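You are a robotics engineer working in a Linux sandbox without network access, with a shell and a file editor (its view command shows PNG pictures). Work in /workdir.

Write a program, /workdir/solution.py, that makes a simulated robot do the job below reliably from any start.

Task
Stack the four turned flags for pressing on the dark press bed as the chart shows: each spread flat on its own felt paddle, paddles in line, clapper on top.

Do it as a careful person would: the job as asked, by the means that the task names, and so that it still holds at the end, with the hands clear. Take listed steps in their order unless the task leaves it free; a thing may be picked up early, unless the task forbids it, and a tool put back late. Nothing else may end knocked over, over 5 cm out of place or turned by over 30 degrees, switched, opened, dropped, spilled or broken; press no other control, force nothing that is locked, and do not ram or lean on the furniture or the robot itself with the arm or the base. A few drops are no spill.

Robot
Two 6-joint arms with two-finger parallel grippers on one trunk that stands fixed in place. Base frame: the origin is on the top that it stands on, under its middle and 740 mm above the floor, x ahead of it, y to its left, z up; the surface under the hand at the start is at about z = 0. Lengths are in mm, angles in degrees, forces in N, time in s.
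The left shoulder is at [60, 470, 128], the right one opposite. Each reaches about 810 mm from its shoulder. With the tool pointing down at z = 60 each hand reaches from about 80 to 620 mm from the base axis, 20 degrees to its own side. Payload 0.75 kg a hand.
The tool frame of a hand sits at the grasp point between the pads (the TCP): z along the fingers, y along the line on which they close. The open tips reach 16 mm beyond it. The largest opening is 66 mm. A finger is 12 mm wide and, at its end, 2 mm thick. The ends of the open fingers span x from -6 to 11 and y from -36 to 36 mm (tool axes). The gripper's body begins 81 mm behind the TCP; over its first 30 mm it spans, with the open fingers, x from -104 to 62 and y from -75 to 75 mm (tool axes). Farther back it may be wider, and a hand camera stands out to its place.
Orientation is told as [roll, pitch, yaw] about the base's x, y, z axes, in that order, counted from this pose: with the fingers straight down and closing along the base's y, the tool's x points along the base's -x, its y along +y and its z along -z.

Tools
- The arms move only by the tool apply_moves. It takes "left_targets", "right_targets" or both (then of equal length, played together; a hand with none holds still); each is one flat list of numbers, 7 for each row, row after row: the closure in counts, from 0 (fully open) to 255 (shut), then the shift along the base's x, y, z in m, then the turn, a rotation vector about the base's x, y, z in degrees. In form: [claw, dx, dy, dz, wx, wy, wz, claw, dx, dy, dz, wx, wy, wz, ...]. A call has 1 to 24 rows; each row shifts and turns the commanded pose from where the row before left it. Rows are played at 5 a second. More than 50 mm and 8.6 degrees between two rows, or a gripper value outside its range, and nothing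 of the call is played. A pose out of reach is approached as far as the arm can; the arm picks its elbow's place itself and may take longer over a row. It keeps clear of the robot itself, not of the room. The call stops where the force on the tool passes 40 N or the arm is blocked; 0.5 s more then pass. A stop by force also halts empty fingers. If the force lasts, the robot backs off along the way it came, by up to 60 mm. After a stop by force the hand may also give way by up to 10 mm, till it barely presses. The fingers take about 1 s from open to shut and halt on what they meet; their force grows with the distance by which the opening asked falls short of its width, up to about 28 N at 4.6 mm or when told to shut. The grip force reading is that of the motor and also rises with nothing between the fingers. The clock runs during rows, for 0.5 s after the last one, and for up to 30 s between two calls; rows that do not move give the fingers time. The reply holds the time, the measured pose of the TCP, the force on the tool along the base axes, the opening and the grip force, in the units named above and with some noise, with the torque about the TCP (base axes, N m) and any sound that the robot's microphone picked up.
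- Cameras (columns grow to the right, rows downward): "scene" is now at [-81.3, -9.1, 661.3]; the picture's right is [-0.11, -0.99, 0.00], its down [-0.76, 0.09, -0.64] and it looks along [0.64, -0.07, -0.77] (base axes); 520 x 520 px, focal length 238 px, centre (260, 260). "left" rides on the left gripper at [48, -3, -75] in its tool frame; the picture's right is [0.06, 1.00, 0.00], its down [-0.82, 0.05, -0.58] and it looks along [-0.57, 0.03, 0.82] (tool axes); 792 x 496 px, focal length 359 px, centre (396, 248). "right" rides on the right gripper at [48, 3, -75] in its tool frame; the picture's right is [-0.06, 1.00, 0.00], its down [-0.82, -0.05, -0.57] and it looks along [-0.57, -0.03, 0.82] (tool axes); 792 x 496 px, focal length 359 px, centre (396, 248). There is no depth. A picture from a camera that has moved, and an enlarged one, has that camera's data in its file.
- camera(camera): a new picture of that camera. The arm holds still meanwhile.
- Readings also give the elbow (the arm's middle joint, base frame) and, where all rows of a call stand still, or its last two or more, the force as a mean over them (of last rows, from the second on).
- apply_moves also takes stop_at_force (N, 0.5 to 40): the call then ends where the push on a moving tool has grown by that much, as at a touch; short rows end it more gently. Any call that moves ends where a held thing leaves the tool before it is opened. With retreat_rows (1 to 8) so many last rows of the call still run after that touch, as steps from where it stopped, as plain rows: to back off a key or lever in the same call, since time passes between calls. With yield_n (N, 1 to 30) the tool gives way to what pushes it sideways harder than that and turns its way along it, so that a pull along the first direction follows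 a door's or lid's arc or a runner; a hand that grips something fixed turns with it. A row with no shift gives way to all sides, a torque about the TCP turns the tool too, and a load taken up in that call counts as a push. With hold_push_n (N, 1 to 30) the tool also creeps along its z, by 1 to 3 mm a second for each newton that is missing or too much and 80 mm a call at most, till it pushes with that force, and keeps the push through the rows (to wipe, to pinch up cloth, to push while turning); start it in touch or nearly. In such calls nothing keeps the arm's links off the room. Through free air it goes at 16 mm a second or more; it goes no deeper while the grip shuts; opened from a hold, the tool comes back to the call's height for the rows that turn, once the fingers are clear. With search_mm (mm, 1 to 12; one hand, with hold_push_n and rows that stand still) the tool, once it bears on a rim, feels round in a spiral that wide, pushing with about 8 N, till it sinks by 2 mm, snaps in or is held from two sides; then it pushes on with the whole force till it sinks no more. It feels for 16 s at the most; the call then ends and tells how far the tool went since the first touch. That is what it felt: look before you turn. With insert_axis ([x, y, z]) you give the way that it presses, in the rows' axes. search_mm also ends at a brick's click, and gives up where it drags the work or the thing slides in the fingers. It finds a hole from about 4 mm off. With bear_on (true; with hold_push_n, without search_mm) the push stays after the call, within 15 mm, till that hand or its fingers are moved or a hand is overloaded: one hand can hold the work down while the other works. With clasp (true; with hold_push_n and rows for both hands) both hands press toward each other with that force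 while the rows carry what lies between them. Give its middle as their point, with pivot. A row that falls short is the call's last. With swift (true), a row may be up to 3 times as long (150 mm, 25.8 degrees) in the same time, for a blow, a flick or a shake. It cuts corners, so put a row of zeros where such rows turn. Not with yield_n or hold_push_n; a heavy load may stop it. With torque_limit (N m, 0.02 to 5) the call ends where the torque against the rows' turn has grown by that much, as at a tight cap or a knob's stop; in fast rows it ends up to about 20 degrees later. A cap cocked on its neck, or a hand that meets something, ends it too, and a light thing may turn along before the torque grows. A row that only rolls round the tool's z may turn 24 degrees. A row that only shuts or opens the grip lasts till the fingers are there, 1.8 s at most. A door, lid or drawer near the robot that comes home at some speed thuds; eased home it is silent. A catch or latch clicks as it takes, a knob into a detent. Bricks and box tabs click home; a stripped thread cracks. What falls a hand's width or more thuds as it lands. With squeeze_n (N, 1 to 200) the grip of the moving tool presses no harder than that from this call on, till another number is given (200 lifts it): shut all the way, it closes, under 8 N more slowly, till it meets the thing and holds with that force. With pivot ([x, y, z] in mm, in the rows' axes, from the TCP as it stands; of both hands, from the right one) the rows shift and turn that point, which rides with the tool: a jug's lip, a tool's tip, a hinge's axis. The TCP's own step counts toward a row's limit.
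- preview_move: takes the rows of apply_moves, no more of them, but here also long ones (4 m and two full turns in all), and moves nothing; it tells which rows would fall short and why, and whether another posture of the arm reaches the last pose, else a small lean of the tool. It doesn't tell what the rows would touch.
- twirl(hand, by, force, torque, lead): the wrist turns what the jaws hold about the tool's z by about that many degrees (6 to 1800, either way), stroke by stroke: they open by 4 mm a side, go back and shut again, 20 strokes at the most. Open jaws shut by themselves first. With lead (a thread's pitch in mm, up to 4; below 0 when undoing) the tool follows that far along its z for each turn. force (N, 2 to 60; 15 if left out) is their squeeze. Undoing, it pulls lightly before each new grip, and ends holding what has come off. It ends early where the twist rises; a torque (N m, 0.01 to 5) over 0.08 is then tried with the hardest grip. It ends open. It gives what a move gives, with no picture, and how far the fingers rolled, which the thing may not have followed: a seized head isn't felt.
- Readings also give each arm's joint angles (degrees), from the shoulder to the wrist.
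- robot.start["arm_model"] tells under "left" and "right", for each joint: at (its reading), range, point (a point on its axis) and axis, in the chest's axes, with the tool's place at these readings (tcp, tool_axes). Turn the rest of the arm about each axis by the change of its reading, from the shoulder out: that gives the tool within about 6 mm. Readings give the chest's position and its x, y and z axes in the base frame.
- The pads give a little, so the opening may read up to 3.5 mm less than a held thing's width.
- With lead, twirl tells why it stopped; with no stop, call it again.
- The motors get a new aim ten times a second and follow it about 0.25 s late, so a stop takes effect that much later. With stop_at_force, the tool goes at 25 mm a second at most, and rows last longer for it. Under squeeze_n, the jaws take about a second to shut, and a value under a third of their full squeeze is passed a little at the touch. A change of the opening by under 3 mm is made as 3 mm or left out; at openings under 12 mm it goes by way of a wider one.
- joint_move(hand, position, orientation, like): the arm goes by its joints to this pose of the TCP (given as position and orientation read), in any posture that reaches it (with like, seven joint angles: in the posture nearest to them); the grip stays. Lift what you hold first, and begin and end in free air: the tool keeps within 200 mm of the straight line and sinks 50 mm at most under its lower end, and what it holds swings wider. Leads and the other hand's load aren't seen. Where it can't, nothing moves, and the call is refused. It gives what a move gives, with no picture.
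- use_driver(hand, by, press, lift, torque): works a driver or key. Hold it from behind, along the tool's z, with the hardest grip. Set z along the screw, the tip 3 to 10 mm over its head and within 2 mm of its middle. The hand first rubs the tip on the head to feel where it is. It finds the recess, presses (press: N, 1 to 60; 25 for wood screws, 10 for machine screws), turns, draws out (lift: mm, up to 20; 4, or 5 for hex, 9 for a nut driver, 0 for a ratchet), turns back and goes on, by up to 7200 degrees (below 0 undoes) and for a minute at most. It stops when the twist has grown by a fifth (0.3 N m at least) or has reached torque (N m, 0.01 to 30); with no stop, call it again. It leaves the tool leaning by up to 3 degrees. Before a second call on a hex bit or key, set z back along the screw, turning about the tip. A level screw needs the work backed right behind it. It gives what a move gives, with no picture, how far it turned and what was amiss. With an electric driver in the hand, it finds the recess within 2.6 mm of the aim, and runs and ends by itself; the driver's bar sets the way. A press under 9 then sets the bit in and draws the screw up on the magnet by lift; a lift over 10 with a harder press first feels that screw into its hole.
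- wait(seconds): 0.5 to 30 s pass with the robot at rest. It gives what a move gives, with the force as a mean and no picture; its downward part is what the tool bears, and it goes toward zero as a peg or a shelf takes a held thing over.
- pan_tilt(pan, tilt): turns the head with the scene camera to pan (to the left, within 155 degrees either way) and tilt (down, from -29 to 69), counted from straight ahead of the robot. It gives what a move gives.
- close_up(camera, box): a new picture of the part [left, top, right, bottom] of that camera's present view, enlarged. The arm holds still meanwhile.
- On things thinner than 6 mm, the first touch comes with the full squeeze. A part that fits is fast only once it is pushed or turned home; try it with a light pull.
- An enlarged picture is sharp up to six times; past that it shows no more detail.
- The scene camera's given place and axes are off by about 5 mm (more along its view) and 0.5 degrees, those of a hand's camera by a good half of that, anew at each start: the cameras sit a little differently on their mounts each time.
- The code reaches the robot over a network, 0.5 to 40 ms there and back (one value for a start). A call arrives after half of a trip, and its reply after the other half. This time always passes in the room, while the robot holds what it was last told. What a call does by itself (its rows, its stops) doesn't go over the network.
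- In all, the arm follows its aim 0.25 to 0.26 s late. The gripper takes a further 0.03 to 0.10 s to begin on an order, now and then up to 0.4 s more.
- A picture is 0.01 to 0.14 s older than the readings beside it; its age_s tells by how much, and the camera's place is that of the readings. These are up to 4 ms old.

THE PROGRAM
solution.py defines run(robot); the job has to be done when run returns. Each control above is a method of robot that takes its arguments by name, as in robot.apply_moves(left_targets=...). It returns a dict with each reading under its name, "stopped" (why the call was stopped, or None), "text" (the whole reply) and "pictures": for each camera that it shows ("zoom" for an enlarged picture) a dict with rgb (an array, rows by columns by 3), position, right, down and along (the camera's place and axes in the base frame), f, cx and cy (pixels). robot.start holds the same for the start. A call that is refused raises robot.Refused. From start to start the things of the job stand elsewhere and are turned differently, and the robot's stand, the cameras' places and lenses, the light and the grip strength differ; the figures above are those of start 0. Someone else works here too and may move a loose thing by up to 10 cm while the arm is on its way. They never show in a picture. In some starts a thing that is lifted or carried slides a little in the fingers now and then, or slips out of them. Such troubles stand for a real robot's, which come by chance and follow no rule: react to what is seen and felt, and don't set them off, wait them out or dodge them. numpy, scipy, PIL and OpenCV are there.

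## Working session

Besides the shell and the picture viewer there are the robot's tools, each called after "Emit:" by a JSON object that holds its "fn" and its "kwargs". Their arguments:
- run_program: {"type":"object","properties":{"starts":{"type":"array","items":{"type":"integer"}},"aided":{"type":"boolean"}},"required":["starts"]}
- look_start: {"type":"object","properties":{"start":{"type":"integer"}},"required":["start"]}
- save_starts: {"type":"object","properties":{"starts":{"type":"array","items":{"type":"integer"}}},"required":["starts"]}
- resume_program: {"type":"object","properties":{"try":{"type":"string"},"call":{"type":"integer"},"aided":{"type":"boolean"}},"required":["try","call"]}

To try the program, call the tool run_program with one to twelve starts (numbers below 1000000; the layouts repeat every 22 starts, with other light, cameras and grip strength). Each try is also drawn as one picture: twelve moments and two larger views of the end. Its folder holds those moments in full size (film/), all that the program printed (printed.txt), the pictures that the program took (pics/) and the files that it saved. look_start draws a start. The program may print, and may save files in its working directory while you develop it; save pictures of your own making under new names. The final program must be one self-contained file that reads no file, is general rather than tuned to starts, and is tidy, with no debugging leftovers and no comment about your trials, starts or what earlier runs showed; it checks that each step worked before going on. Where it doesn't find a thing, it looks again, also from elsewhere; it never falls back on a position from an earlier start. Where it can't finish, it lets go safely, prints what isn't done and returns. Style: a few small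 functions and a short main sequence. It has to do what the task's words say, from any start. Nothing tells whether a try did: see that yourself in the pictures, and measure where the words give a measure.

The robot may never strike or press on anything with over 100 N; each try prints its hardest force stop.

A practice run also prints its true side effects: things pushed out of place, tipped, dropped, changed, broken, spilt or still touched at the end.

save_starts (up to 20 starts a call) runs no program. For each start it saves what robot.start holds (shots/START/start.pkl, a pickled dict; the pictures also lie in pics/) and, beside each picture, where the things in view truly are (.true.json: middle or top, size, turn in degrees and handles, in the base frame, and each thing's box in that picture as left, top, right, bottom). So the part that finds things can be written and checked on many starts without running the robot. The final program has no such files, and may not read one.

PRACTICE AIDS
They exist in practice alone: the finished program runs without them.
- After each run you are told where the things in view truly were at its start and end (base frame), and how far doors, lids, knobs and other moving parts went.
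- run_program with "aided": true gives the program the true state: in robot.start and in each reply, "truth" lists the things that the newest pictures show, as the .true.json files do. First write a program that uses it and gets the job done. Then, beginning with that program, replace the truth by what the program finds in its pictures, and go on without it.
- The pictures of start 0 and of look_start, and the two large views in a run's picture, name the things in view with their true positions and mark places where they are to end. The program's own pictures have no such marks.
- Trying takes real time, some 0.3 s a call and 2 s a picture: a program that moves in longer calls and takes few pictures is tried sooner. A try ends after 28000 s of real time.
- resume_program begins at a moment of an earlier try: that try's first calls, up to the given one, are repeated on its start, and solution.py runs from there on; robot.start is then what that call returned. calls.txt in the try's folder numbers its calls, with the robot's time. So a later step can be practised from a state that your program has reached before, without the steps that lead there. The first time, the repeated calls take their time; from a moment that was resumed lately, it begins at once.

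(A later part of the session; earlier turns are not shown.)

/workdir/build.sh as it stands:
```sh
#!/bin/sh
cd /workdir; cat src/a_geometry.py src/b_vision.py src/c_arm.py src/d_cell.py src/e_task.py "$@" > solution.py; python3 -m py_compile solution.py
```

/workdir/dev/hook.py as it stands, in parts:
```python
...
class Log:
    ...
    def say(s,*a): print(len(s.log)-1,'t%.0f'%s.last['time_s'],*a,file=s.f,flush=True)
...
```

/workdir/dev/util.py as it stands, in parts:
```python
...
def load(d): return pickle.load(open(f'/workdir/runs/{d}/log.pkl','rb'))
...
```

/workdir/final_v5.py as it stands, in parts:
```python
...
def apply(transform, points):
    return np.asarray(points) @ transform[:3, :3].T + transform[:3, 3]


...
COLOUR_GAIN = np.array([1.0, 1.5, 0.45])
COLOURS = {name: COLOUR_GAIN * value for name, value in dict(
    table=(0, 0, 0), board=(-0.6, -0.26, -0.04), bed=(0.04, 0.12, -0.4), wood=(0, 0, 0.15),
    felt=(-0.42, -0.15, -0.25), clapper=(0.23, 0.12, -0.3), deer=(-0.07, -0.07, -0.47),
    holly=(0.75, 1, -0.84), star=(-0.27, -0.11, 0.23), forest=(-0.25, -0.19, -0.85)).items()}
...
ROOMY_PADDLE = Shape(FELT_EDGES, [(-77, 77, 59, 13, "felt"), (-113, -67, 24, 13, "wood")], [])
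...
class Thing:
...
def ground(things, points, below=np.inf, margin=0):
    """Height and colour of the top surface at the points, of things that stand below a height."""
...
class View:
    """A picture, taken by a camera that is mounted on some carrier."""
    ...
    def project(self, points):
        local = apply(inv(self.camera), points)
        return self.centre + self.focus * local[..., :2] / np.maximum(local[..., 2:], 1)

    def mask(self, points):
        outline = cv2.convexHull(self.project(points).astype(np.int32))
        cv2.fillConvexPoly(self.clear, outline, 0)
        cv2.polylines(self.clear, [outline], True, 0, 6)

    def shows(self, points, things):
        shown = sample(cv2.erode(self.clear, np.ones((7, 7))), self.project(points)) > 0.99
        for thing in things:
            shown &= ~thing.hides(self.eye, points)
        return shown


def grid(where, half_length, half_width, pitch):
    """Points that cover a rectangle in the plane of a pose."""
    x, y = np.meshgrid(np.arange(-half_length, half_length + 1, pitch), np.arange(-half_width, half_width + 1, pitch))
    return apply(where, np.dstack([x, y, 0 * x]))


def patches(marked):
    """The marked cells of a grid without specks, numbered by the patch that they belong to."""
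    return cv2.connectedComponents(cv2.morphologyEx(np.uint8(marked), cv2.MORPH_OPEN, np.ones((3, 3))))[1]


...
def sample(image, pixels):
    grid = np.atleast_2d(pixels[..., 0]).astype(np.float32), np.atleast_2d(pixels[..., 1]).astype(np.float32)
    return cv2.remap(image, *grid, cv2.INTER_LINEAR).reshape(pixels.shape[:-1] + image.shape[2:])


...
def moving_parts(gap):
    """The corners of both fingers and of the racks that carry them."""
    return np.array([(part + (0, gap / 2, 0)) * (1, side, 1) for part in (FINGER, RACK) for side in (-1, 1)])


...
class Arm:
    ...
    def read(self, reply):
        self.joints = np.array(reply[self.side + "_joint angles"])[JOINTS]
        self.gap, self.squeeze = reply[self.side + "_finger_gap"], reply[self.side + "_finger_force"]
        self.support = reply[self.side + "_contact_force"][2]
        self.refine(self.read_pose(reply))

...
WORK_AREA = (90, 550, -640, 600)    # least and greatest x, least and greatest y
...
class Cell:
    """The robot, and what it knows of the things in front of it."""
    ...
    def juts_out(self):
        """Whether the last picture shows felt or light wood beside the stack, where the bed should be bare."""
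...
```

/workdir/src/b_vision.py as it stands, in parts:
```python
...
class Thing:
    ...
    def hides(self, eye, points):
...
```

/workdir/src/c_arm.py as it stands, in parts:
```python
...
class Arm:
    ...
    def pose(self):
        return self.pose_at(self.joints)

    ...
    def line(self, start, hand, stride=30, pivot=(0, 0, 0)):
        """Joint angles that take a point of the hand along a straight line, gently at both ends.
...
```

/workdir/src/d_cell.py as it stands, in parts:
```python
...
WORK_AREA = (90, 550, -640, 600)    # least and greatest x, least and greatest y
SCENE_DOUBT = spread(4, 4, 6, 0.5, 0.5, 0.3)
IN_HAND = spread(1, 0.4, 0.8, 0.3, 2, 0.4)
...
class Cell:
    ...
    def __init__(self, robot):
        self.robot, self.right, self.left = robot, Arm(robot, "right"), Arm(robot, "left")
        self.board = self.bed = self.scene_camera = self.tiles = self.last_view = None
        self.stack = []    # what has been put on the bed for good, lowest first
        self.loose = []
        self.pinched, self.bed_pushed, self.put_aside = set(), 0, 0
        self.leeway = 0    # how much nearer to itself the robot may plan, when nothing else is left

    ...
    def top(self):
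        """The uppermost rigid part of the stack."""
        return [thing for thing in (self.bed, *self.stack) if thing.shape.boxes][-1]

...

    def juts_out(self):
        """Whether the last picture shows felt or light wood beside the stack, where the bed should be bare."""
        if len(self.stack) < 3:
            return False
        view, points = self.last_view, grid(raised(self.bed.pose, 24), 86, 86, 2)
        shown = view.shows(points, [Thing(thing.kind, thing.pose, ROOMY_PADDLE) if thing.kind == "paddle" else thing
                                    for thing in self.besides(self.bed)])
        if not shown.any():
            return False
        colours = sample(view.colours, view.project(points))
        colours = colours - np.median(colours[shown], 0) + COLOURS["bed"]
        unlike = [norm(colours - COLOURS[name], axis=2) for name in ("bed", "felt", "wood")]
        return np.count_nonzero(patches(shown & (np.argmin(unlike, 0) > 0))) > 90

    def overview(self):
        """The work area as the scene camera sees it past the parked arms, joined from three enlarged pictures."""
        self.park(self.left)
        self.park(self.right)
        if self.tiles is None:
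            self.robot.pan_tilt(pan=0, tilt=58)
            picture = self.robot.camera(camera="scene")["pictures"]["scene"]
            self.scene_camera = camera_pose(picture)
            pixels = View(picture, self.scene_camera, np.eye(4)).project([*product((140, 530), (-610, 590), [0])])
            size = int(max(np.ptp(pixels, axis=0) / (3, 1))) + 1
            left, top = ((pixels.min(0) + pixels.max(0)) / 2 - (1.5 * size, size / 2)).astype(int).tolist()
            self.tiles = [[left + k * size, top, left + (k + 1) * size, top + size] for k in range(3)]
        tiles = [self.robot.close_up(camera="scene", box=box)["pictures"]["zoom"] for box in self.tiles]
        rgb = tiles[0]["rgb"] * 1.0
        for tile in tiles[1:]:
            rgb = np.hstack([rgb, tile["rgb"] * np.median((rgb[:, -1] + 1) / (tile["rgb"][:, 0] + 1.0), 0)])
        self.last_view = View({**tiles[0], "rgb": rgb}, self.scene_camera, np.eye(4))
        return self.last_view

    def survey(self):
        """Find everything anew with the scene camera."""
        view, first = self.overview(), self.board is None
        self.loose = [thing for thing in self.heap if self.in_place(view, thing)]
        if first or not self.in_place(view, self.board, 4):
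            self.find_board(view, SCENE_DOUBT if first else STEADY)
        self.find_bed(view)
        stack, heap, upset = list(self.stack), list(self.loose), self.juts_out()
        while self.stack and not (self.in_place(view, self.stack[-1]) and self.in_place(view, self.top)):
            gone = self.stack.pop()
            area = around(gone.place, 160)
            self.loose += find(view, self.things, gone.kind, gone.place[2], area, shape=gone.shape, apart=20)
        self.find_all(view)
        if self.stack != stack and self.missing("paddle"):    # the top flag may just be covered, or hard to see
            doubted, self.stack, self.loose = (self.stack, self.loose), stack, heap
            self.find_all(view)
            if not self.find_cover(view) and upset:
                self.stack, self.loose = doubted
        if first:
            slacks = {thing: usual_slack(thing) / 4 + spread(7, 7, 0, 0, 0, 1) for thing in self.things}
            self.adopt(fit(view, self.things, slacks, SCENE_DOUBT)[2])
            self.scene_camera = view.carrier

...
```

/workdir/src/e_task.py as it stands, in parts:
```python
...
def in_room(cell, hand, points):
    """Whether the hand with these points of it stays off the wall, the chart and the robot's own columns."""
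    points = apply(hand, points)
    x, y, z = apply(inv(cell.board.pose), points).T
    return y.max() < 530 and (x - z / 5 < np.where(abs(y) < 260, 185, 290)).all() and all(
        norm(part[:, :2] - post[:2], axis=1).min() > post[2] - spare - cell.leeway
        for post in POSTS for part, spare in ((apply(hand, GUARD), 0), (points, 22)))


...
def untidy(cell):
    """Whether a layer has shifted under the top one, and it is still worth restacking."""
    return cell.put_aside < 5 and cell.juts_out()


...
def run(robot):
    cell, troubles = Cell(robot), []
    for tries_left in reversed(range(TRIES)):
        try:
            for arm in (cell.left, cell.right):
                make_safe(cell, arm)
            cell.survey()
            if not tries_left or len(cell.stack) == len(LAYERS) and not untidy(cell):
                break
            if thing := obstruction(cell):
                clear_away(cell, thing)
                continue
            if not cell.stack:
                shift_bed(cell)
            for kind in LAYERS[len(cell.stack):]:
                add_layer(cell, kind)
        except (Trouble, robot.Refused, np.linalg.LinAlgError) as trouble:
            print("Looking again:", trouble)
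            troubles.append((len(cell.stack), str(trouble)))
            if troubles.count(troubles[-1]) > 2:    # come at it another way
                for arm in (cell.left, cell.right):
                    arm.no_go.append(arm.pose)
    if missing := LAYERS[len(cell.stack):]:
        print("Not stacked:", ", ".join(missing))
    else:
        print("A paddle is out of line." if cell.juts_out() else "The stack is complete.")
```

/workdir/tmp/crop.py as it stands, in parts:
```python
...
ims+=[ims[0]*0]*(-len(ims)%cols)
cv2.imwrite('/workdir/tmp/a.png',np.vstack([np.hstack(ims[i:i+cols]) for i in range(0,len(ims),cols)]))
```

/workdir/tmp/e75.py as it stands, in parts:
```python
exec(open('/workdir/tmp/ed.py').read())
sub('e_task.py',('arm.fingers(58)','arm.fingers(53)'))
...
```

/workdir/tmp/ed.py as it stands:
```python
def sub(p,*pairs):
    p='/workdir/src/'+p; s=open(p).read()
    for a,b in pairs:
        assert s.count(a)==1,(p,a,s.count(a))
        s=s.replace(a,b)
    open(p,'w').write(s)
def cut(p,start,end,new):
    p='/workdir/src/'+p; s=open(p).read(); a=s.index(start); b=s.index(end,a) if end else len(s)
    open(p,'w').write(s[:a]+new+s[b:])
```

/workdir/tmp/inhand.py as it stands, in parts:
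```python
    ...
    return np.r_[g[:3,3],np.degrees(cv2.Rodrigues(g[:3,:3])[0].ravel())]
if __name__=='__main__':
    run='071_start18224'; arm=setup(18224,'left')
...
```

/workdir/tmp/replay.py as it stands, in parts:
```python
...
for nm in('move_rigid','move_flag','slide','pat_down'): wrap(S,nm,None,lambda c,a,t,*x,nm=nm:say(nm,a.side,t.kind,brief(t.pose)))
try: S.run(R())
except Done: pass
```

Emit:
{"fn": "resume_program", "kwargs": {"try": "081_start21687", "call": 192, "aided": true}}

```text
start 21687: the program ran to its end; ended at 235 s after 1 calls; force stops 0; side effects: press plate is still touched; picture: runs/085_start21687/film.png
truly, at the start (base frame, mm): felt paddle middle [255.0, 9.0, 19.0], turned -94.0 degrees; felt paddle middle [264.0, 139.0, 19.0], turned -94.0 degrees; felt paddle middle [272.0, 268.0, 19.0], turned -94.0 degrees; felt paddle middle [282.0, 449.0, 19.0], turned 153.0 degrees; turned deer flag middle [394.0, -505.0, 1.0], its own corners [[420.0, -543.0, 1.0], [420.0, -467.0, 1.0], [320.0, -505.0, 1.0], [320.0, -505.0, 1.0]], 100% lying open; turned holly flag middle [267.0, -396.0, 1.0], its own corners [[291.0, -435.0, 1.0], [294.0, -360.0, 1.0], [194.0, -393.0, 0.0], [194.0, -393.0, 0.0]], 100% lying open; turned star flag middle [395.0, -394.0, 1.0], its own corners [[422.0, -432.0, 1.0], [421.0, -356.0, 1.0], [322.0, -394.0, 0.0], [322.0, -394.0, 0.0]], 100% lying open; turned forest flag middle [259.0, -521.0, 1.0], its own corners [[272.0, -564.0, 1.0], [296.0, -493.0, 1.0], [189.0, -499.0, 0.0], [189.0, -499.0, 0.0]], 100% lying open; wooden clapper middle [424.0, 62.0, 40.0], turned -4.0 degrees; dark press bed middle [334.0, -222.0, 24.0], turned -166.0 degrees; blue project board middle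 [321.0, 100.0, 6.0], turned -94.0 degrees; pressing chart middle [621.0, 48.0, 133.0], turned -91.0 degrees
truly, at the end (base frame, mm): felt paddle middle [307.0, -238.0, 43.0], turned -80.0 degrees; felt paddle middle [368.0, -209.0, 56.0], turned -53.0 degrees; felt paddle middle [323.0, -227.0, 69.0], turned -77.0 degrees; felt paddle middle [282.0, 449.0, 19.0], turned 153.0 degrees; turned holly flag middle [395.0, -191.0, 63.0], its own corners [[439.0, -201.0, 64.0], [392.0, -147.0, 66.0], [341.0, -238.0, 61.0], [341.0, -238.0, 61.0]], 100% lying open; turned star flag middle [395.0, -394.0, 1.0], its own corners [[422.0, -432.0, 1.0], [421.0, -356.0, 1.0], [322.0, -394.0, 0.0], [322.0, -394.0, 0.0]], 100% lying open; turned forest flag middle [259.0, -521.0, 1.0], its own corners [[272.0, -564.0, 1.0], [296.0, -493.0, 1.0], [189.0, -499.0, 0.0], [189.0, -499.0, 0.0]], 100% lying open; wooden clapper middle [424.0, 62.0, 40.0], turned -4.0 degrees; dark press bed middle [334.0, -222.0, 24.0], turned -166.0 degrees; blue project board middle [321.0, 100.0, 6.0], turned -94.0 degrees
{'right_position': [262.7, -240.9, 74.7], 'right_orientation': [0.4, -4.8, 9.6], 'right_contact_force': [1.2, 2.4, 4.9], 'right_mean force': [0.37, 1.34, 5.6], 'right_ft_torque': [0.11, -0.06, 0.04], 'right_finger_gap': 29.2, 'right_finger_force': 23.1}
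{'name': 'felt paddle', 'centre': [307.0, -238.0, 43.0], 'size': [100.0, 171.0, 13.0], 'yaw': -80.0, 'tilt': 0, 'foot_top_z': [36.0, 49.0]}
{'name': 'felt paddle', 'centre': [368.0, -209.0, 56.0], 'size': [100.0, 171.0, 13.0], 'yaw': -53.0, 'tilt': 0, 'foot_top_z': [49.0, 62.0]}
{'name': 'felt paddle', 'centre': [323.0, -227.0, 69.0], 'size': [100.0, 171.0, 13.0], 'yaw': -77.0, 'tilt': 3, 'foot_top_z': [58.0, 81.0]}
{'name': 'felt paddle', 'centre': [282.0, 449.0, 19.0], 'size': [100.0, 171.0, 13.0], 'yaw': 153.0, 'tilt': 0, 'foot_top_z': [12.0, 25.0]}
{'name': 'turned holly flag', 'centre': [395.0, -191.0, 63.0], 'corners': [[341.0, -238.0, 61.0], [341.0, -238.0, 61.0], [439.0, -201.0, 64.0], [392.0, -147.0, 66.0]], 'top_z': 66.0, 'own_corners': [[439.0, -201.0, 64.0], [392.0, -147.0, 66.0], [341.0, -238.0,
```

```bash
cd /workdir && cp final_v5.py solution.py
```

```text
(no output)
```

```bash
cd /workdir && cmp solution.py final_v5.py && echo same; ls runs | grep -E "^0(70|71|77|81)_" | tr '\n' ' '; echo; ls shots | tr '\n' ' '; ls runs/*/looks.pkl | wc -l; ls runs/*/looks.pkl | tail -40 | tr '\n' ' '; ls tmp
```

```text
same
070_start16004 070_start16115 070_start16226 070_start16337 070_start16448 070_start16559 070_start16670 070_start16781 070_start16892 070_start17003 070_start17114 070_start17225 071_start17336 071_start17447 071_start17558 071_start17669 071_start17780 071_start17891 071_start18002 071_start18113 071_start18224 071_start18335 077_start19008 077_start19121 077_start19234 077_start19347 077_start19460 077_start19573 077_start19686 077_start19799 077_start19912 077_start20025 077_start20138 077_start20251 081_start21003 081_start21117 081_start21231 081_start21345 081_start21459 081_start21573 081_start21687 081_start21801 081_start21915 081_start22029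 081_start22143 081_start22258 
0 1 10 11 12 13 13335 13779 14 15 16 17 17114 18 18224 19 19799 2 21687 22 23 24 25 26 27 28 29 3 30 31 32 33 34 35 36 37 38 39 4 40 41 5 6 7 8 9 168
runs/057_start11009/looks.pkl runs/057_start11120/looks.pkl runs/057_start11231/looks.pkl runs/058_start10010/looks.pkl runs/059_start10010/looks.pkl runs/059_start10232/looks.pkl runs/059_start10898/looks.pkl runs/059_start12001/looks.pkl runs/059_start12112/looks.pkl runs/059_start12223/looks.pkl runs/059_start12334/looks.pkl runs/059_start12445/looks.pkl runs/059_start12556/looks.pkl runs/059_start12667/looks.pkl runs/060_start10898/looks.pkl runs/065_start13779/looks.pkl runs/066_start12223/looks.pkl runs/067_start13335/looks.pkl runs/068_start14112/looks.pkl runs/068_start14223/looks.pkl runs/068_start14334/looks.pkl runs/068_start14445/looks.pkl runs/068_start14556/looks.pkl runs/068_start14667/looks.pkl runs/068_start14778/looks.pkl runs/068_start14889/looks.pkl runs/069_start14112/looks.pkl runs/069_start14223/looks.pkl runs/069_start15000/looks.pkl runs/069_start15111/looks.pkl runs/069_start15222/looks.pkl runs/069_start15333/looks.pkl runs/069_start15674/looks.pkl runs/069_start15785/looks.pkl runs/073_start18224/looks.pkl runs/074_start18224/looks.pkl runs/075_start18224/looks.pkl runs/076_start18224/looks.pkl runs/079_start19799/looks.pkl runs/080_start19799/looks.pkl a.png
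a1.png
a2.png
b.png
b1.py
b2.npy
b2.py
b3.py
b4.py
b5.py
b6.py
b7.py
bias.py
bl.py
c1.py
c2.py
cal.py
ch.py
chart.png
cl.py
cl2.py
common.py
crop.py
d1.pkl
d2.pkl
ds.pkl
ds.py
ds2.pkl
ds2.py
e60.py
e61.py
e62.py
e63.py
e64.py
e65.py
e66.py
e73.py
e75.py
ed.py
eff.py
err.pkl
f1.py
final.py
fit007_start17.png
fit007_start8.png
fit007_start9.png
fl.py
fl2.py
fl3.py
fl4.py
fl5.py
fm.py
fs.py
g1.py
gapl.py
gl.py
hang.py
hl.py
hl2.py
ho.py
hp.py
inhand.py
j1.py
j2.py
je.py
k1.py
laid.pkl
lay.py
lay2.py
lay3.py
layers.py
lays.py
m0.png
m1.png
m2.png
m3.png
mkres.py
mkres2.py
mm.py
mont.py
o0.txt
o1
o1.txt
o2
o2.txt
out.py
p.py
p1.py
p1.txt
p2.pkl
p2.py
p2.txt
p2c.py
p3.py
p4.py
pc.py
pics.py
pinches.py
plan.py
plan2.py
plan3.py
pp.py
pr.py
r0.txt
r1.py
r1.txt
r2.py
r3.py
r4.py
reg.py
replay.py
res.pkl
res19.pkl
rs.py
s1.py
s5.py
show.py
sm.py
st.py
st2.py
st3.py
st4.py
sum.sh
t1.py
th.py
tips.py
tl.py
topc.py
tr.py
track.py
tt.py
v1.py
v2.py
v3.py
v4.py
v5.py
var.py
z.png
z.py
```

Emit:
{"fn": "save_starts", "kwargs": {"starts": [21003,21117,21231,21345,21459,21573,21801,21915,22029,22143,22258]}}

```text
shots/21003: start.pkl, pics/000_scene.true.json, pics/000_right.true.json, pics/000_left.true.json
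shots/21117: start.pkl, pics/000_scene.true.json, pics/000_right.true.json, pics/000_left.true.json
shots/21231: start.pkl, pics/000_scene.true.json, pics/000_right.true.json, pics/000_left.true.json
shots/21345: start.pkl, pics/000_scene.true.json, pics/000_right.true.json, pics/000_left.true.json
shots/21459: start.pkl, pics/000_scene.true.json, pics/000_right.true.json, pics/000_left.true.json
shots/21573: start.pkl, pics/000_scene.true.json, pics/000_right.true.json, pics/000_left.true.json
shots/21801: start.pkl, pics/000_scene.true.json, pics/000_right.true.json, pics/000_left.true.json
shots/21915: start.pkl, pics/000_scene.true.json, pics/000_right.true.json, pics/000_left.true.json
shots/22029: start.pkl, pics/000_scene.true.json, pics/000_right.true.json, pics/000_left.true.json
shots/22143: start.pkl, pics/000_scene.true.json, pics/000_right.true.json, pics/000_left.true.json
shots/22258: start.pkl, pics/000_scene.true.json, pics/000_right.true.json, pics/000_left.true.json
```

```bash
cd /workdir && cat tmp/j1.py; echo ------; cat tmp/j2.py; echo -----; cat tmp/common.py; ls -la runs/069_start15000/*.pkl; df -h /workdir | tail -1; free -g | head -2
# collect every juts_out call of the final runs by replay
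sed -e 's/^try: S.run(R())/J=[]\ndef jk(p,r,c):\n    if len(c.stack)>=3: v=c.last_view; J.append(dict(run=run,n=N[0],res=r,stack=len(c.stack),view=dict(v.__dict__,colours=v.colours.astype("f2"),clear=v.clear.astype("u1")),things=[(t.kind,t.pose) for t in c.things]))\nwrap(Cell,"juts_out",jk)\nimport atexit; atexit.register(lambda:(pickle.dump(J,open(f"\/workdir\/tmp\/juts\/{run}.pkl","wb")),print(run,len(J),N[0])))\ntry: S.run(R())/' tmp/replay.py > tmp/replay_j.py; mkdir -p tmp/juts; tail -8 tmp/replay_j.py
ls runs | grep ^081 | timeout 550 xargs -P2 -I{} sh -c 'OMP_NUM_THREADS=1 python3 tmp/replay_j.py {} 9999 9999 2>&1 | tail -2'
```

```text
import sys; sys.path.insert(0,'/workdir/dev')
from util import *
np.set_printoptions(formatter={'float':lambda x:'%5.2f'%x})
L=load(sys.argv[1]); a,b=int(sys.argv[2]),int(sys.argv[3])
for i,(n,k,r) in enumerate(L):
    if 'dev' in r and a<=i<b:
        d=r['dev']; goal=d['aim']+d['sag']-np.array([0.18, 0.95, 0.5, 0.22, 0.3, 0.22])*d['way']
        print(i,d['side'][0],'%2d'%d['n'],'want',np.clip(goal-d['q0'],-9,9),'err',d['q']-goal,'lag',d['q']-d['aim'])
------
import sys; sys.path.insert(0,'/workdir/dev'); sys.path.insert(0,'/workdir')
from util import load
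exec(open('src/a_geometry.py').read()); exec(open('src/c_arm.py').read())
from scipy.optimize import least_squares
np.set_printoptions(formatter={'float':lambda x:'%5.2f'%x},linewidth=200)
for run in sys.argv[1:]:
  L=load(run)
  class Rb: start=L[0][2]
  for side in ('right','left'):
    A=Arm(Rb,side); T0=A.read_pose(Rb.start); q0=A.joints.copy()
    D=[]; S=np.zeros(3); R=np.eye(3); last=q0
    for n,k,r in L:
        if n=='apply_moves' and side+'_targets' in k:
            for row in np.reshape(k[side+'_targets'],(-1,7)): S=S+row[1:4]*1000; R=rotation(row[4:])@R
            A.read(r); D.append((S,R,A.joints.copy(),A.joints-last)); last=A.joints.copy()
    def lags(x):
        T=nudged(T0,x[:6]); return np.array([q-A.solve(frame(T[:3,3]+S,R@T[:3,:3]),q) for S,R,q,d in D])
    d=np.array([a[3] for a in D]); ok=abs(d)>.35
    def res(x):
        c=np.array([0,x[12],x[13],0,0,0]); return np.r_[((lags(x)-c+x[6:12]*np.sign(d))*ok).ravel(),x[:3]*.02]
    o=least_squares(res,np.zeros(14),diff_step=None,x_scale=1,method='lm',max_nfev=100) if 0 else None
    x=np.zeros(14)
    for it in range(2):
        r=res(x); J=np.array([(res(x+e)-r)/.2 for e in np.eye(14)*.2]).T; x=x-np.linalg.lstsq(J,r,rcond=None)[0]
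    r=res(x)[:-3].reshape(-1,6)
    print(run,side,Rb.start[side+'_orientation'],'cmd-read',x[:6],'play',x[6:12],'sag',x[12:],'rms',np.sqrt((r**2).sum(0)/ok.sum(0)))
-----
import sys,time,glob; sys.path.insert(0,'/workdir/dev')
from util import load,save
for f in ('a_geometry','b_vision','c_arm'): exec(open(f'/workdir/src/{f}.py').read())
np.set_printoptions(precision=1,suppress=True,linewidth=200)
def truth(L,upto=None):
    T={}
    for n,k,r in L[:upto]:
        for t in r.get('truth',[]):
            c=np.array(t['centre'],float); nm=t['name']
            if 'paddle' in nm: T[nm,round(c[1]/10)]=Thing('paddle',pose(c[0],c[1],c[2]-7,t['yaw']+90)@pose(18))
            elif 'bed' in nm: T[nm]=Thing('bed',pose(c[0],c[1],c[2]-12,t['yaw']))
            elif 'board' in nm: T[nm]=Thing('board',pose(c[0],c[1],0,t['yaw']+90))
            elif 'clapper' in nm: T[nm]=Thing('clapper',pose(c[0],c[1],c[2]-28,t['yaw']+90))
            elif 'flag' in nm:
                C=np.array(t['own_corners'][:3]); m=C.mean(0); d=m-C[2]; T[nm]=Thing(nm.split()[1],pose(m[0],m[1],0,np.degrees(np.arctan2(d[1],d[0]))))
    return list(T.values())
def mosaic(L):
    Z=[r['pictures']['zoom'] for n,k,r in L if n=='close_up'][:3]
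    return dict(Z[0],rgb=np.hstack([z['rgb'] for z in Z]))
def draw(view,rgb,things):
    im=rgb.copy()
    for t in things:
        for u,v in view.project(outline(view,t,things)[:,:3]): cv2.circle(im,(int(u*8),int(v*8)),9,(255,0,255) if t.confirmed else (255,0,0),-1,cv2.LINE_AA,3)
    return im
SYM=dict(bed=90,clapper=180,board=180)
def cmp(t,T):
    o=min([o for o in T if o.kind==t.kind],key=lambda o:norm(o.place-t.place)); return np.r_[t.place-o.place,wrapped(heading(t.pose)-heading(o.pose),SYM.get(t.kind,360)),tilt(t.pose)]
RUNS=['012_start0']+['013_start%d'%i for i in (1,4,9,12,14,16,19)]
exec(open('/workdir/src/d_cell.py').read()); exec(open('/workdir/src/e_task.py').read())
class Fake:
    def __init__(s,L): s.L=L; s.start=L[0][2]; s.z=[r for n,k,r in L if n=='close_up']
    def pan_tilt(s,**k): pass
    def camera(s,camera): return [r for n,k,r in s.L if n=='camera'][0] if camera=='scene' else s.pic
    def close_up(s,**k): return s.z.pop(0)
Cell.park=lambda s,a:None
-rw-r--r-- 1 agent agent 117793837 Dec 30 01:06 runs/069_start15000/log.pkl
-rw-r--r-- 1 agent agent     95191 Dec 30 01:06 runs/069_start15000/looks.pkl
/dev/vda        252G   27G   55G  34% /
               total        used        free      shared  buff/cache   available
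Mem:               3           0           3           0           0           3
for nm in('move_rigid','move_flag','slide','pat_down'): wrap(S,nm,None,lambda c,a,t,*x,nm=nm:say(nm,a.side,t.kind,brief(t.pose)))
J=[]
def jk(p,r,c):
    if len(c.stack)>=3: v=c.last_view; J.append(dict(run=run,n=N[0],res=r,stack=len(c.stack),view=dict(v.__dict__,colours=v.colours.astype("f2"),clear=v.clear.astype("u1")),things=[(t.kind,t.pose) for t in c.things]))
wrap(Cell,"juts_out",jk)
import atexit; atexit.register(lambda:(pickle.dump(J,open(f"/workdir/tmp/juts/{run}.pkl","wb")),print(run,len(J),N[0])))
try: S.run(R())
except Done: pass
Not stacked: paddle, holly, paddle, star, paddle, forest, clapper
081_start21003 0 94
The stack is complete.
081_start21117 13 470
DIVERGED at 406 wanted left
081_start21231 8 406
The stack is complete.
081_start21345 13 439
The stack is complete.
081_start21459 12 387
DIVERGED at 271 wanted left
081_start21687 5 271
The stack is complete.
081_start21573 13 414
The stack is complete.
081_start21915 13 424
The stack is complete.
081_start21801 13 381
DIVERGED at 176 wanted right
081_start22143 3 176
The stack is complete.
081_start22029 13 394
The stack is complete.
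081_start22258 12 370
```

```bash
cd /workdir && cat dev/util.py | head -20; cat > tmp/jx.py <<'E'
# add the dev runs' looks at a finished layer to the test set
import sys,pickle,glob; sys.path.insert(0,'/workdir/dev')
exec(open('/workdir/final_v5.py').read())
for run in sys.argv[1:]:
    L=pickle.load(open(f'runs/{run}/log.pkl','rb')); K=pickle.load(open(f'runs/{run}/looks.pkl','rb'))
    done={int(l.split()[0]):int(l.split()[-1]) for l in open(f'runs/{run}/dev.txt') if ' DONE ' in l}
    J=[]
    for k in K:
        if done.get(k['call'],0)>=3:
            v=View(L[k['call']][2]['pictures'][k['side']],k['carrier'],k['mount'])
            for part in moving_parts(k['gap']): v.mask(apply(k['carrier'],part))
            J.append(dict(run=run,n=k['call'],res=None,stack=done[k['call']],view=dict(v.__dict__,colours=v.colours.astype('f2'),clear=v.clear.astype('u1')),things=[t[:2] for t in k['things']]))
    pickle.dump(J,open(f'tmp/juts/{run}.pkl','wb')); print(run,len(J),end='; ')
E
python3 tmp/jx.py $(ls runs | grep -E "^0(57|59|68|69)_") 2>&1 | tail -3
```

```text
import pickle,numpy as np,cv2
np.set_printoptions(precision=2,suppress=True,linewidth=200)
def load(d): return pickle.load(open(f'/workdir/runs/{d}/log.pkl','rb'))
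def proj(c,P):
    d=np.asarray(P,float)-c['position']; z=d@c['along']
    return np.stack([c['cx']+c['f']*(d@c['right'])/z,c['cy']+c['f']*(d@c['down'])/z],-1)
def rect(c,centre,yaw,z,half=110,s=3,grid=True):
    g=(np.arange(2*half*s)+.5)/s-half
    U,V=np.meshgrid(-g,-g,indexing='ij'); a=np.radians(yaw)
    P=np.stack([centre[0]+U*np.cos(a)-V*np.sin(a),centre[1]+U*np.sin(a)+V*np.cos(a),0*U+z],-1)
    m=proj(c,P).astype(np.float32)-0.5
    im=cv2.remap(c['rgb'],m[...,0],m[...,1],cv2.INTER_CUBIC)
    if grid:
        for k in range(-half//10*10,half,10):
            i=(k+half)*s; L=14 if k%50==0 else 6
            cv2.line(im,(i,0),(i,L),(255,0,0),1); cv2.line(im,(0,i),(L,i),(255,0,0),1)
    return im
def save(n,im): cv2.imwrite('/workdir/tmp/'+n,np.ascontiguousarray(im[...,::-1]))
057_start10010 7; 057_start10121 7; 057_start10232 6; 057_start10343 7; 057_start10454 7; 057_start10565 7; 057_start10676 7; 057_start10787 7; 057_start10898 4; 057_start11009 7; 057_start11120 7; 057_start11231 7; 059_start10010 7; 059_start10232 7; 059_start10898 4; 059_start12001 7; 059_start12112 7; 059_start12223 7; 059_start12334 7; 059_start12445 7; 059_start12556 7; 059_start12667 7; 068_start14112 1; 068_start14223 7; 068_start14334 7; 068_start14445 7; 068_start14556 7; 068_start14667 7; 068_start14778 7; 068_start14889 7; 069_start14112 7; 069_start14223 7; 069_start15000 7; 069_start15111 7; 069_start15222 7; 069_start15333 7; 069_start15674 7; 069_start15785 7; 
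```

```bash
cd /workdir && cat > tmp/jt.py <<'E'
import sys,pickle,glob
exec(open('/workdir/final_v5.py').read())
def cases(pat='*'):
    for f in sorted(glob.glob(f'/workdir/tmp/juts/{pat}.pkl')):
        seen=set()
        for j in pickle.load(open(f,'rb')):
            if j['n'] in seen: continue
            seen.add(j['n'])
            v=View.__new__(View); v.__dict__=dict(j['view']); v.colours=v.colours.astype('f4'); v.clear=v.clear.astype('f4')
            c=Cell.__new__(Cell); T=[Thing(*t) for t in j['things']]
            c.board,c.bed,c.stack,c.loose,c.last_view=T[0],T[1],T[2:2+j['stack']],T[2+j['stack']:],v
            yield j,c
def new(self):
    view, points = self.last_view, grid(self.bed.pose, 180, 180, 2)
    floor = [self.board, self.bed]
    points[..., 2], bare = ground(floor, points)
    shown = view.shows(points, [Thing(thing.kind, thing.pose, ROOMY_PADDLE) if thing.kind == "paddle" else thing
                                for thing in self.things])
    shown &= (ground(floor, points, margin=9)[0] == ground(floor, points, margin=-9)[0]) & (points[...,0]<WORK_AREA[1])
    for flag in self.loose:
        shown &= norm(points - flag.place, axis=2) > 75
    if not shown.any(): return 0,0,None
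    colours = sample(view.colours, view.project(points))
    raw=colours
    colours = colours - np.median((colours - bare)[shown], 0)
    felt, wood = (norm(colours - COLOURS[name], axis=2) < norm(colours - bare, axis=2) for name in ("felt", "wood"))
    m=patches(shown & (felt | wood & (points[...,2]>0)))>0
    on=points[...,2]>20
    return np.count_nonzero(m&on),np.count_nonzero(m&~on),(raw,shown,m)
def img(raw,shown,m):
    a,b,l=np.moveaxis(raw/COLOUR_GAIN,-1,0); r=l+(a+b)/3; im=(np.exp(np.dstack([r-a,r-b,r]))-12).clip(0,255)
    im[~shown]*=.45; o=m^(cv2.erode(np.uint8(m),np.ones((3,3)))>0); im[o]=(255,0,255)
    return np.ascontiguousarray(np.uint8(im))
if __name__=='__main__':
    R=[]
    for j,c in cases():
        a,b,d=new(c)
        if d: R.append((a+b,a,b,j['run'],j['n'],j['stack'],c.juts_out(),img(*d)))
    R.sort(key=lambda r:-r[0]); print(len(R),np.percentile([r[0] for r in R],[50,75,90,95,98]))
    ims=[]
    for r in R[:28]:
        print(r[:7]); cv2.putText(r[7],f'{r[3][9:]} {r[4]} {r[1]} {r[2]}',(2,12),0,.4,(0,255,255),1); ims.append(r[7])
    cv2.imwrite('/workdir/tmp/a.png',np.vstack([np.hstack(ims[i:i+7]) for i in range(0,28,7)]))
E
python3 tmp/jt.py
```

```text
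355 [  0.    24.   146.   219.5  387.52]
(np.int64(1722), np.int64(0), np.int64(1722), '057_start10565', 196, 5, np.False_)
(np.int64(532), np.int64(0), np.int64(532), '081_start21801', 381, 9, np.False_)
(np.int64(516), np.int64(0), np.int64(516), '081_start21801', 344, 8, np.False_)
(np.int64(502), np.int64(0), np.int64(502), '081_start21801', 255, 6, np.False_)
(np.int64(494), np.int64(0), np.int64(494), '081_start21801', 156, 4, np.False_)
(np.int64(480), np.int64(0), np.int64(480), '081_start22143', 97, 3, np.False_)
(np.int64(452), np.int64(0), np.int64(452), '081_start21687', 254, 6, np.False_)
(np.int64(388), np.int64(0), np.int64(388), '081_start21345', 305, 6, np.False_)
(np.int64(382), np.int64(0), np.int64(382), '081_start21345', 192, 4, np.False_)
(np.int64(359), np.int64(0), np.int64(359), '081_start21345', 405, 8, np.False_)
(np.int64(358), np.int64(0), np.int64(358), '081_start21345', 439, 9, np.False_)
(np.int64(335), np.int64(0), np.int64(335), '069_start15674', 299, 6, False)
(np.int64(295), np.int64(0), np.int64(295), '081_start22143', 122, 4, np.False_)
(np.int64(279), np.int64(0), np.int64(279), '081_start21801', 96, 3, np.False_)
(np.int64(269), np.int64(57), np.int64(212), '081_start21687', 225, 5, np.False_)
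(np.int64(269), np.int64(0), np.int64(269), '081_start21801', 189, 5, np.False_)
(np.int64(259), np.int64(0), np.int64(259), '069_start15674', 152, 4, np.False_)
(np.int64(237), np.int64(0), np.int64(237), '081_start21801', 287, 7, np.False_)
(np.int64(212), np.int64(0), np.int64(212), '081_start21801', 376, 9, np.False_)
(np.int64(195), np.int64(0), np.int64(195), '057_start11120', 105, 4, np.False_)
(np.int64(193), np.int64(0), np.int64(193), '057_start10232', 404, 8, False)
(np.int64(193), np.int64(0), np.int64(193), '069_start15333', 99, 3, np.False_)
(np.int64(189), np.int64(0), np.int64(189), '069_start15000', 400, 9, np.False_)
(np.int64(189), np.int64(0), np.int64(189), '069_start15222', 476, 9, np.False_)
(np.int64(183), np.int64(0), np.int64(183), '069_start15333', 414, 9, np.False_)
(np.int64(182), np.int64(0), np.int64(182), '059_start12223', 94, 3, np.False_)
(np.int64(175), np.int64(0), np.int64(175), '057_start11120', 179, 6, np.False_)
(np.int64(167), np.int64(0), np.int64(167), '069_start15333', 301, 7, np.False_)
```

View /workdir/tmp/a.png

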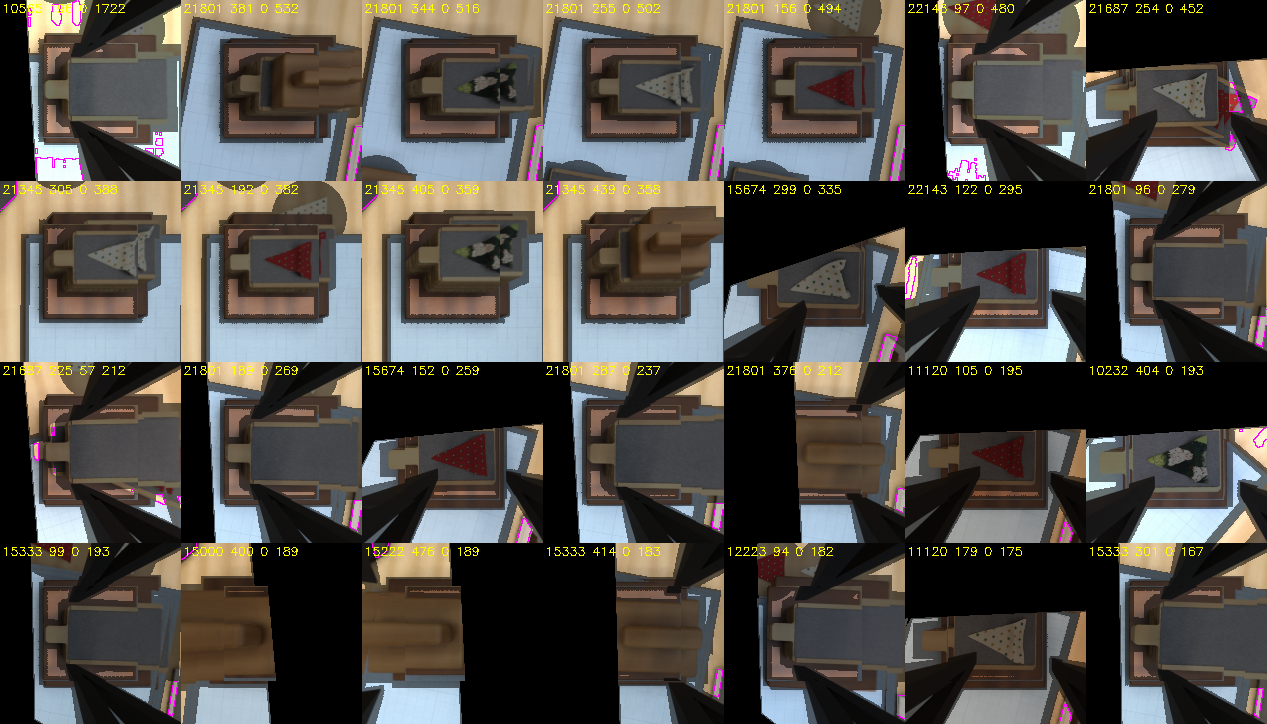

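```bash
cd /workdir && cat > tmp/jt2.py <<'E'
exec(open('/workdir/tmp/jt.py').read().split("if __name__")[0])
K=int(sys.argv[1])
def new(self):
    view, points = self.last_view, grid(self.bed.pose, 220, 220, 2)
    floor = [self.board, self.bed]
    points[..., 2], bare = ground(floor, points)
    roomy=[Thing(thing.kind, thing.pose, ROOMY_PADDLE) if thing.kind == "paddle" else thing for thing in self.things]
    hidden=np.any([t.hides(view.eye,points) for t in roomy[2:2+len(self.stack)]],0)
    shown = view.shows(points, roomy)
    shown &= (ground(floor, points, margin=5)[0] == ground(floor, points, margin=-7)[0]) & (apply(inv(self.board.pose),points)[...,0]<180)
    for flag in self.loose:
        shown &= norm(points - flag.place, axis=2) > 75
    shown &= (cv2.dilate(np.uint8(hidden),np.ones((K,K)))>0) | (points[...,2]>20)
    if not shown.any(): return 0,0,None
    colours = sample(view.colours, view.project(points))
    raw=colours
    colours = colours - np.median((colours - bare)[shown], 0)
    felt, wood = (norm(colours - COLOURS[name], axis=2) < norm(colours - bare, axis=2) for name in ("felt", "wood"))
    m=patches(shown & (felt | wood & (points[...,2]>0)))>0
    on=points[...,2]>20
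    return np.count_nonzero(m&on),np.count_nonzero(m&~on),(raw,shown,m)
R=[]
for j,c in cases():
    a,b,d=new(c)
    if d: R.append((int(a+b),int(a),int(b),j['run'],j['n'],j['stack'],bool(c.juts_out()),img(*d)))
R.sort(key=lambda r:-r[0]); print(len(R),np.percentile([r[0] for r in R],[50,75,90,95,98]))
ims=[]
for r in R[:18]:
    print(r[:7]); cv2.putText(r[7],f'{r[3][9:]} {r[4]} {r[1]} {r[2]}',(2,12),0,.4,(0,255,255),1); ims.append(r[7])
cv2.imwrite('/workdir/tmp/a.png',np.vstack([np.hstack(ims[i:i+6]) for i in range(0,18,6)]))
E
python3 tmp/jt2.py 25
```

```text
355 [ 0.   0.   9.  30.  88.8]
(396, 0, 396, '081_start21687', 254, 6, False)
(281, 68, 213, '081_start21687', 225, 5, False)
(180, 0, 180, '068_start14334', 99, 3, False)
(168, 0, 168, '068_start14778', 353, 8, False)
(140, 0, 140, '057_start10565', 264, 7, False)
(129, 0, 129, '059_start12556', 292, 8, False)
(105, 0, 105, '059_start12223', 94, 3, False)
(90, 0, 90, '069_start15785', 117, 3, False)
(75, 0, 75, '057_start10565', 196, 5, False)
(75, 0, 75, '081_start22143', 97, 3, False)
(60, 0, 60, '069_start14223', 93, 3, False)
(57, 0, 57, '068_start14778', 104, 3, False)
(56, 0, 56, '057_start10010', 93, 3, False)
(54, 0, 54, '059_start10898', 204, 5, False)
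(54, 0, 54, '081_start21345', 405, 8, False)
(48, 0, 48, '068_start14223', 107, 3, False)
(35, 0, 35, '057_start11009', 260, 8, False)
(30, 0, 30, '069_start15111', 254, 5, False)
```

View /workdir/tmp/a.png

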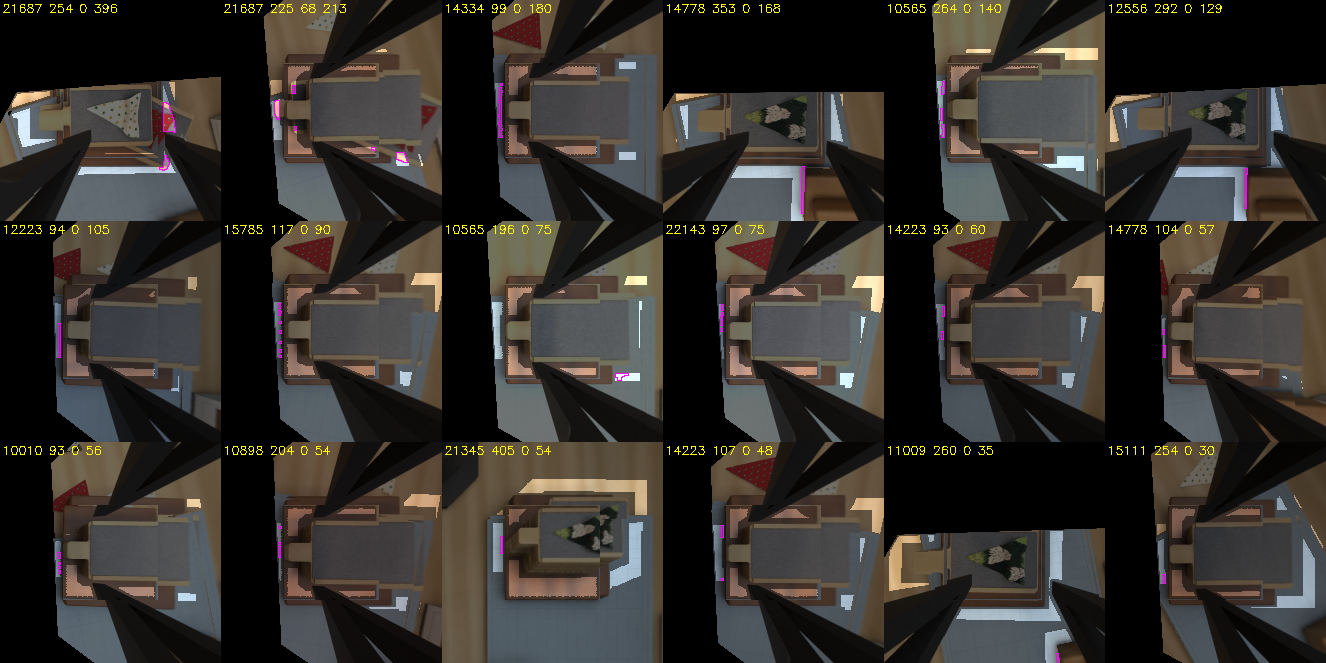

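```bash
cd /workdir && exec 2>&1; python3 - <<'E'
exec(open('/workdir/tmp/ed.py').read())
s=open('src/d_cell.py').read()
a=s.index('    def juts_out'); b=s.index('    def overview')
new='''    def juts_out(self):
        """Whether the last picture shows felt or light wood close beside the stack, where none should be."""
        if len(self.stack) < 3:
            return False
        view, floor, points = self.last_view, [self.board, self.bed], grid(self.bed.pose, 220, 220, 2)
        points[..., 2], bare = ground(floor, points)
        roomy = {one: Thing(one.kind, one.pose, ROOMY_PADDLE if one.kind == "paddle" else None) for one in self.things}
        hidden = np.any([roomy[thing].hides(view.eye, points) for thing in self.stack], 0)
        on_bed, on_table = points[..., 2] > 20, points[..., 2] < 1
        shown = np.all([on_bed | cv2.dilate(np.uint8(hidden), np.ones((25, 25))), view.shows(points, roomy.values()),
                        ground(floor, points, margin=5)[0] == ground(floor, points, margin=-8)[0],
                        apply(inv(self.board.pose), points)[..., 0] < CHART_FOOT,
                        *(norm(points - thing.place, axis=2) > 75 for thing in self.loose)], 0)
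        if not shown.any():
            return False
        colours = sample(view.colours, view.project(points))
        colours = colours - np.median((colours - bare)[shown], 0)
        felt, wood = (norm(colours - COLOURS[name], axis=2) < norm(colours - bare, axis=2) for name in ("felt", "wood"))
        return np.count_nonzero(patches(shown & (felt & (on_bed | on_table) | wood & ~on_table))) > 90

'''
s=s[:a]+new+s[b:]
s=s.replace('SCENE_DOUBT = spread','CHART_FOOT = 185                    # how far ahead of the board\'s middle the chart may begin\nSCENE_DOUBT = spread',1)
open('src/d_cell.py','w').write(s)
s=open('src/e_task.py').read(); s=s.replace('np.where(abs(y) < 260, 185, 290)','np.where(abs(y) < 260, CHART_FOOT, 290)'); open('src/e_task.py','w').write(s)
E
cat src/[a-e]_*.py > tmp/cand.py; awk 'length>120' tmp/cand.py
cat > tmp/jt3.py <<'E'
import time
exec(open('/workdir/tmp/jt.py').read().split("def new")[0].replace('final_v5.py','tmp/cand.py'))
_c=np.count_nonzero; last=[0]
def cn(a,*x,**k): last[0]=_c(a,*x,**k); return last[0]
np.count_nonzero=cn
R=[]; t=time.time()
for j,c in cases():
    last[0]=0; r=c.juts_out(); R.append((int(last[0]),bool(r),j['run'],j['n'],j['stack']))
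R.sort(reverse=True); print(len(R),(time.time()-t)/len(R)); print(*R[:12],sep='\n')
E
python3 tmp/jt3.py
```

```text
355 0.17653030610420334
(259, True, '081_start21687', 225, 5)
(216, True, '081_start21687', 254, 6)
(9, False, '057_start10232', 404, 8)
(0, False, '081_start22258', 370, 9)
(0, False, '081_start22258', 363, 9)
(0, False, '081_start22258', 339, 8)
(0, False, '081_start22258', 317, 7)
(0, False, '081_start22258', 287, 6)
(0, False, '081_start22258', 257, 6)
(0, False, '081_start22258', 212, 5)
(0, False, '081_start22258', 184, 4)
(0, False, '081_start22258', 153, 4)
```

```bash
cd /workdir && cat tmp/mkres2.py | cut -c1-400; echo ----; cat dev/e80.py 2>/dev/null | cut -c1-300 | head -20; tail -12 dev/hook.py | cut -c1-300; cat tmp/ed.py
```

```text
# resume state from the truth: mkres2.py START LAYERS_DONE
import sys,base64,zlib
st,n=sys.argv[1],int(sys.argv[2])
open('/workdir/dev/e18.py','w').write('import base64,zlib\nSTATE=%r\nN=%d\n'%(base64.b64encode(zlib.compress(open(f'/workdir/shots/{st}/start.pkl','rb').read())),n)+'''
S=pickle.loads(zlib.decompress(base64.b64decode(STATE))); _init=Cell.__init__
def init(c,robot):
    robot.start=S; _init(c,robot); r=robot.wait(seconds=0.5)
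    for a in (c.left,c.right): a.read(r); a.forget_aim(); a.opening=66 if a.gap>60 else a.gap
    v=c.overview(); c.find_board(v,SCENE_DOUBT); c.scene_camera=v.carrier; c.find_bed(v)
    robot.camera(camera='scene'); T=LOG.T; bed=[t for t in T if t.kind=='bed'][0]
    shift=pose(*(c.bed.place-bed.place)*(1,1,0))
    P=sorted([t for t in T if t.kind=='paddle' and t.place[2]>30],key=lambda t:t.place[2])
    for i,k in enumerate(LAYERS[:N]):
        p=shift@P[i//2].pose
        if k=='paddle': c.stack.append(Thing(k,p))
        else:
            F=[t for t in T if t.kind==k]
            c.stack.append(Thing(k,pose(*(shift@F[0].pose)[:2,3],p[2,3]+10.7,heading(F[0].pose)) if F else p@pose(13,z=10.7),CREASED[k]))
    c.pinched=set(LAYERS[1:N+1:2]); c.bed_pushed=42
Cell.__init__=init
''')
----

# drop the next paddle askew on the stack and lose track of it
_sd=set_down; ONCE=[1]
def set_down(cell,arm,goal):
    if ONCE and arm.load.kind=='paddle' and norm(goal()[:2,3]-cell.top.place[:2])<30 and cell.stack:
        ONCE.pop(); g=goal()@pose(*OFF)
        carry(cell,arm,g); check_load(cell,arm); arm.move(raised(g,22)@arm.grip,8); check_load(cell,arm)
        arm.fingers(50); LOG.say('DROPPED'); raise Trouble('test drop')
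    _sd(cell,arm,goal)
OFF=(16,-20,0,12)
wrap(G,'laid_out',lambda p,r,v,pad:LOG.say('  length','%.0f'%(100*r[1]),brief(inv(pad.pose)@r[0]) if r[1] else ''))
TRIES=9
_run=run
def run(robot):
    global LOG
    LOG=Log(robot)
    try: _run(LOG)
    except BaseException:
        import traceback; LOG.say(traceback.format_exc()); print('CRASH')
    finally:
        LOG.camera(camera='scene'); P=sorted([t for t in LOG.T if t.kind in('paddle','clapper')],key=lambda t:t.place[2])
        LOG.say('END',*['%s%s'%(t.kind[0],between(np.eye(4),inv(P[0].pose)@t.pose)[[0,1,2,5]].round().astype(int)) for t in P[1:]],*[n+flagtruth(n) for n in CHART_ORDER]); LOG.save()
def sub(p,*pairs):
    p='/workdir/src/'+p; s=open(p).read()
    for a,b in pairs:
        assert s.count(a)==1,(p,a,s.count(a))
        s=s.replace(a,b)
    open(p,'w').write(s)
def cut(p,start,end,new):
    p='/workdir/src/'+p; s=open(p).read(); a=s.index(start); b=s.index(end,a) if end else len(s)
    open(p,'w').write(s[:a]+new+s[b:])
```

```bash
cd /workdir && python3 - <<'E'
exec(open('/workdir/tmp/ed.py').read())
sub('d_cell.py',
 ('''        self.loose = []
        self.pinched,''','''        self.loose = []
        self.suspect = None    # the layer below which something was seen to jut out
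        self.pinched,'''),
 ('''    def overview(self):''','''    def upset(self):
        """Whether something has been seen to jut out below a layer that is still on the stack."""
        if self.suspect not in self.stack and self.juts_out():
            self.suspect = self.top
        return self.suspect in self.stack

    def overview(self):'''),
 ('list(self.loose), self.juts_out()','list(self.loose), self.upset()'))
sub('e_task.py',
 ('return cell.put_aside < 5 and cell.juts_out()','return cell.upset() and cell.put_aside < 5'),
 ('"A paddle is out of line." if cell.juts_out()','"A paddle is out of line." if cell.upset()'))
E
python3 tmp/mkres2.py 21687 5
cat > dev/e81.py <<'E'

# begin with the stack believed to be in line and the finding already made by the hand's camera
_init2=Cell.__init__
def init2(c,robot):
    _init2(c,robot); top=c.stack[4].pose
    for i,t in enumerate(c.stack[:4]): t.pose=top@pose(13*(i%2),z=13*(i//2-2)+10.7*(i%2))
    LOG.say('overview juts',c.juts_out()); c.suspect=c.top
Cell.__init__=init2
E
./build.sh dev/hook.py dev/e18.py dev/e81.py; grep -n "juts_out\|upset" src/*.py
```

```text
src/d_cell.py:157:    def juts_out(self):
src/d_cell.py:177:    def upset(self):
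src/d_cell.py:179:        if self.suspect not in self.stack and self.juts_out():
src/d_cell.py:209:        stack, heap, upset = list(self.stack), list(self.loose), self.upset()
src/d_cell.py:218:            if not self.find_cover(view) and upset:
src/e_task.py:306:    return cell.upset() and cell.put_aside < 5
src/e_task.py:433:        print("A paddle is out of line." if cell.upset() else "The stack is complete.")
```

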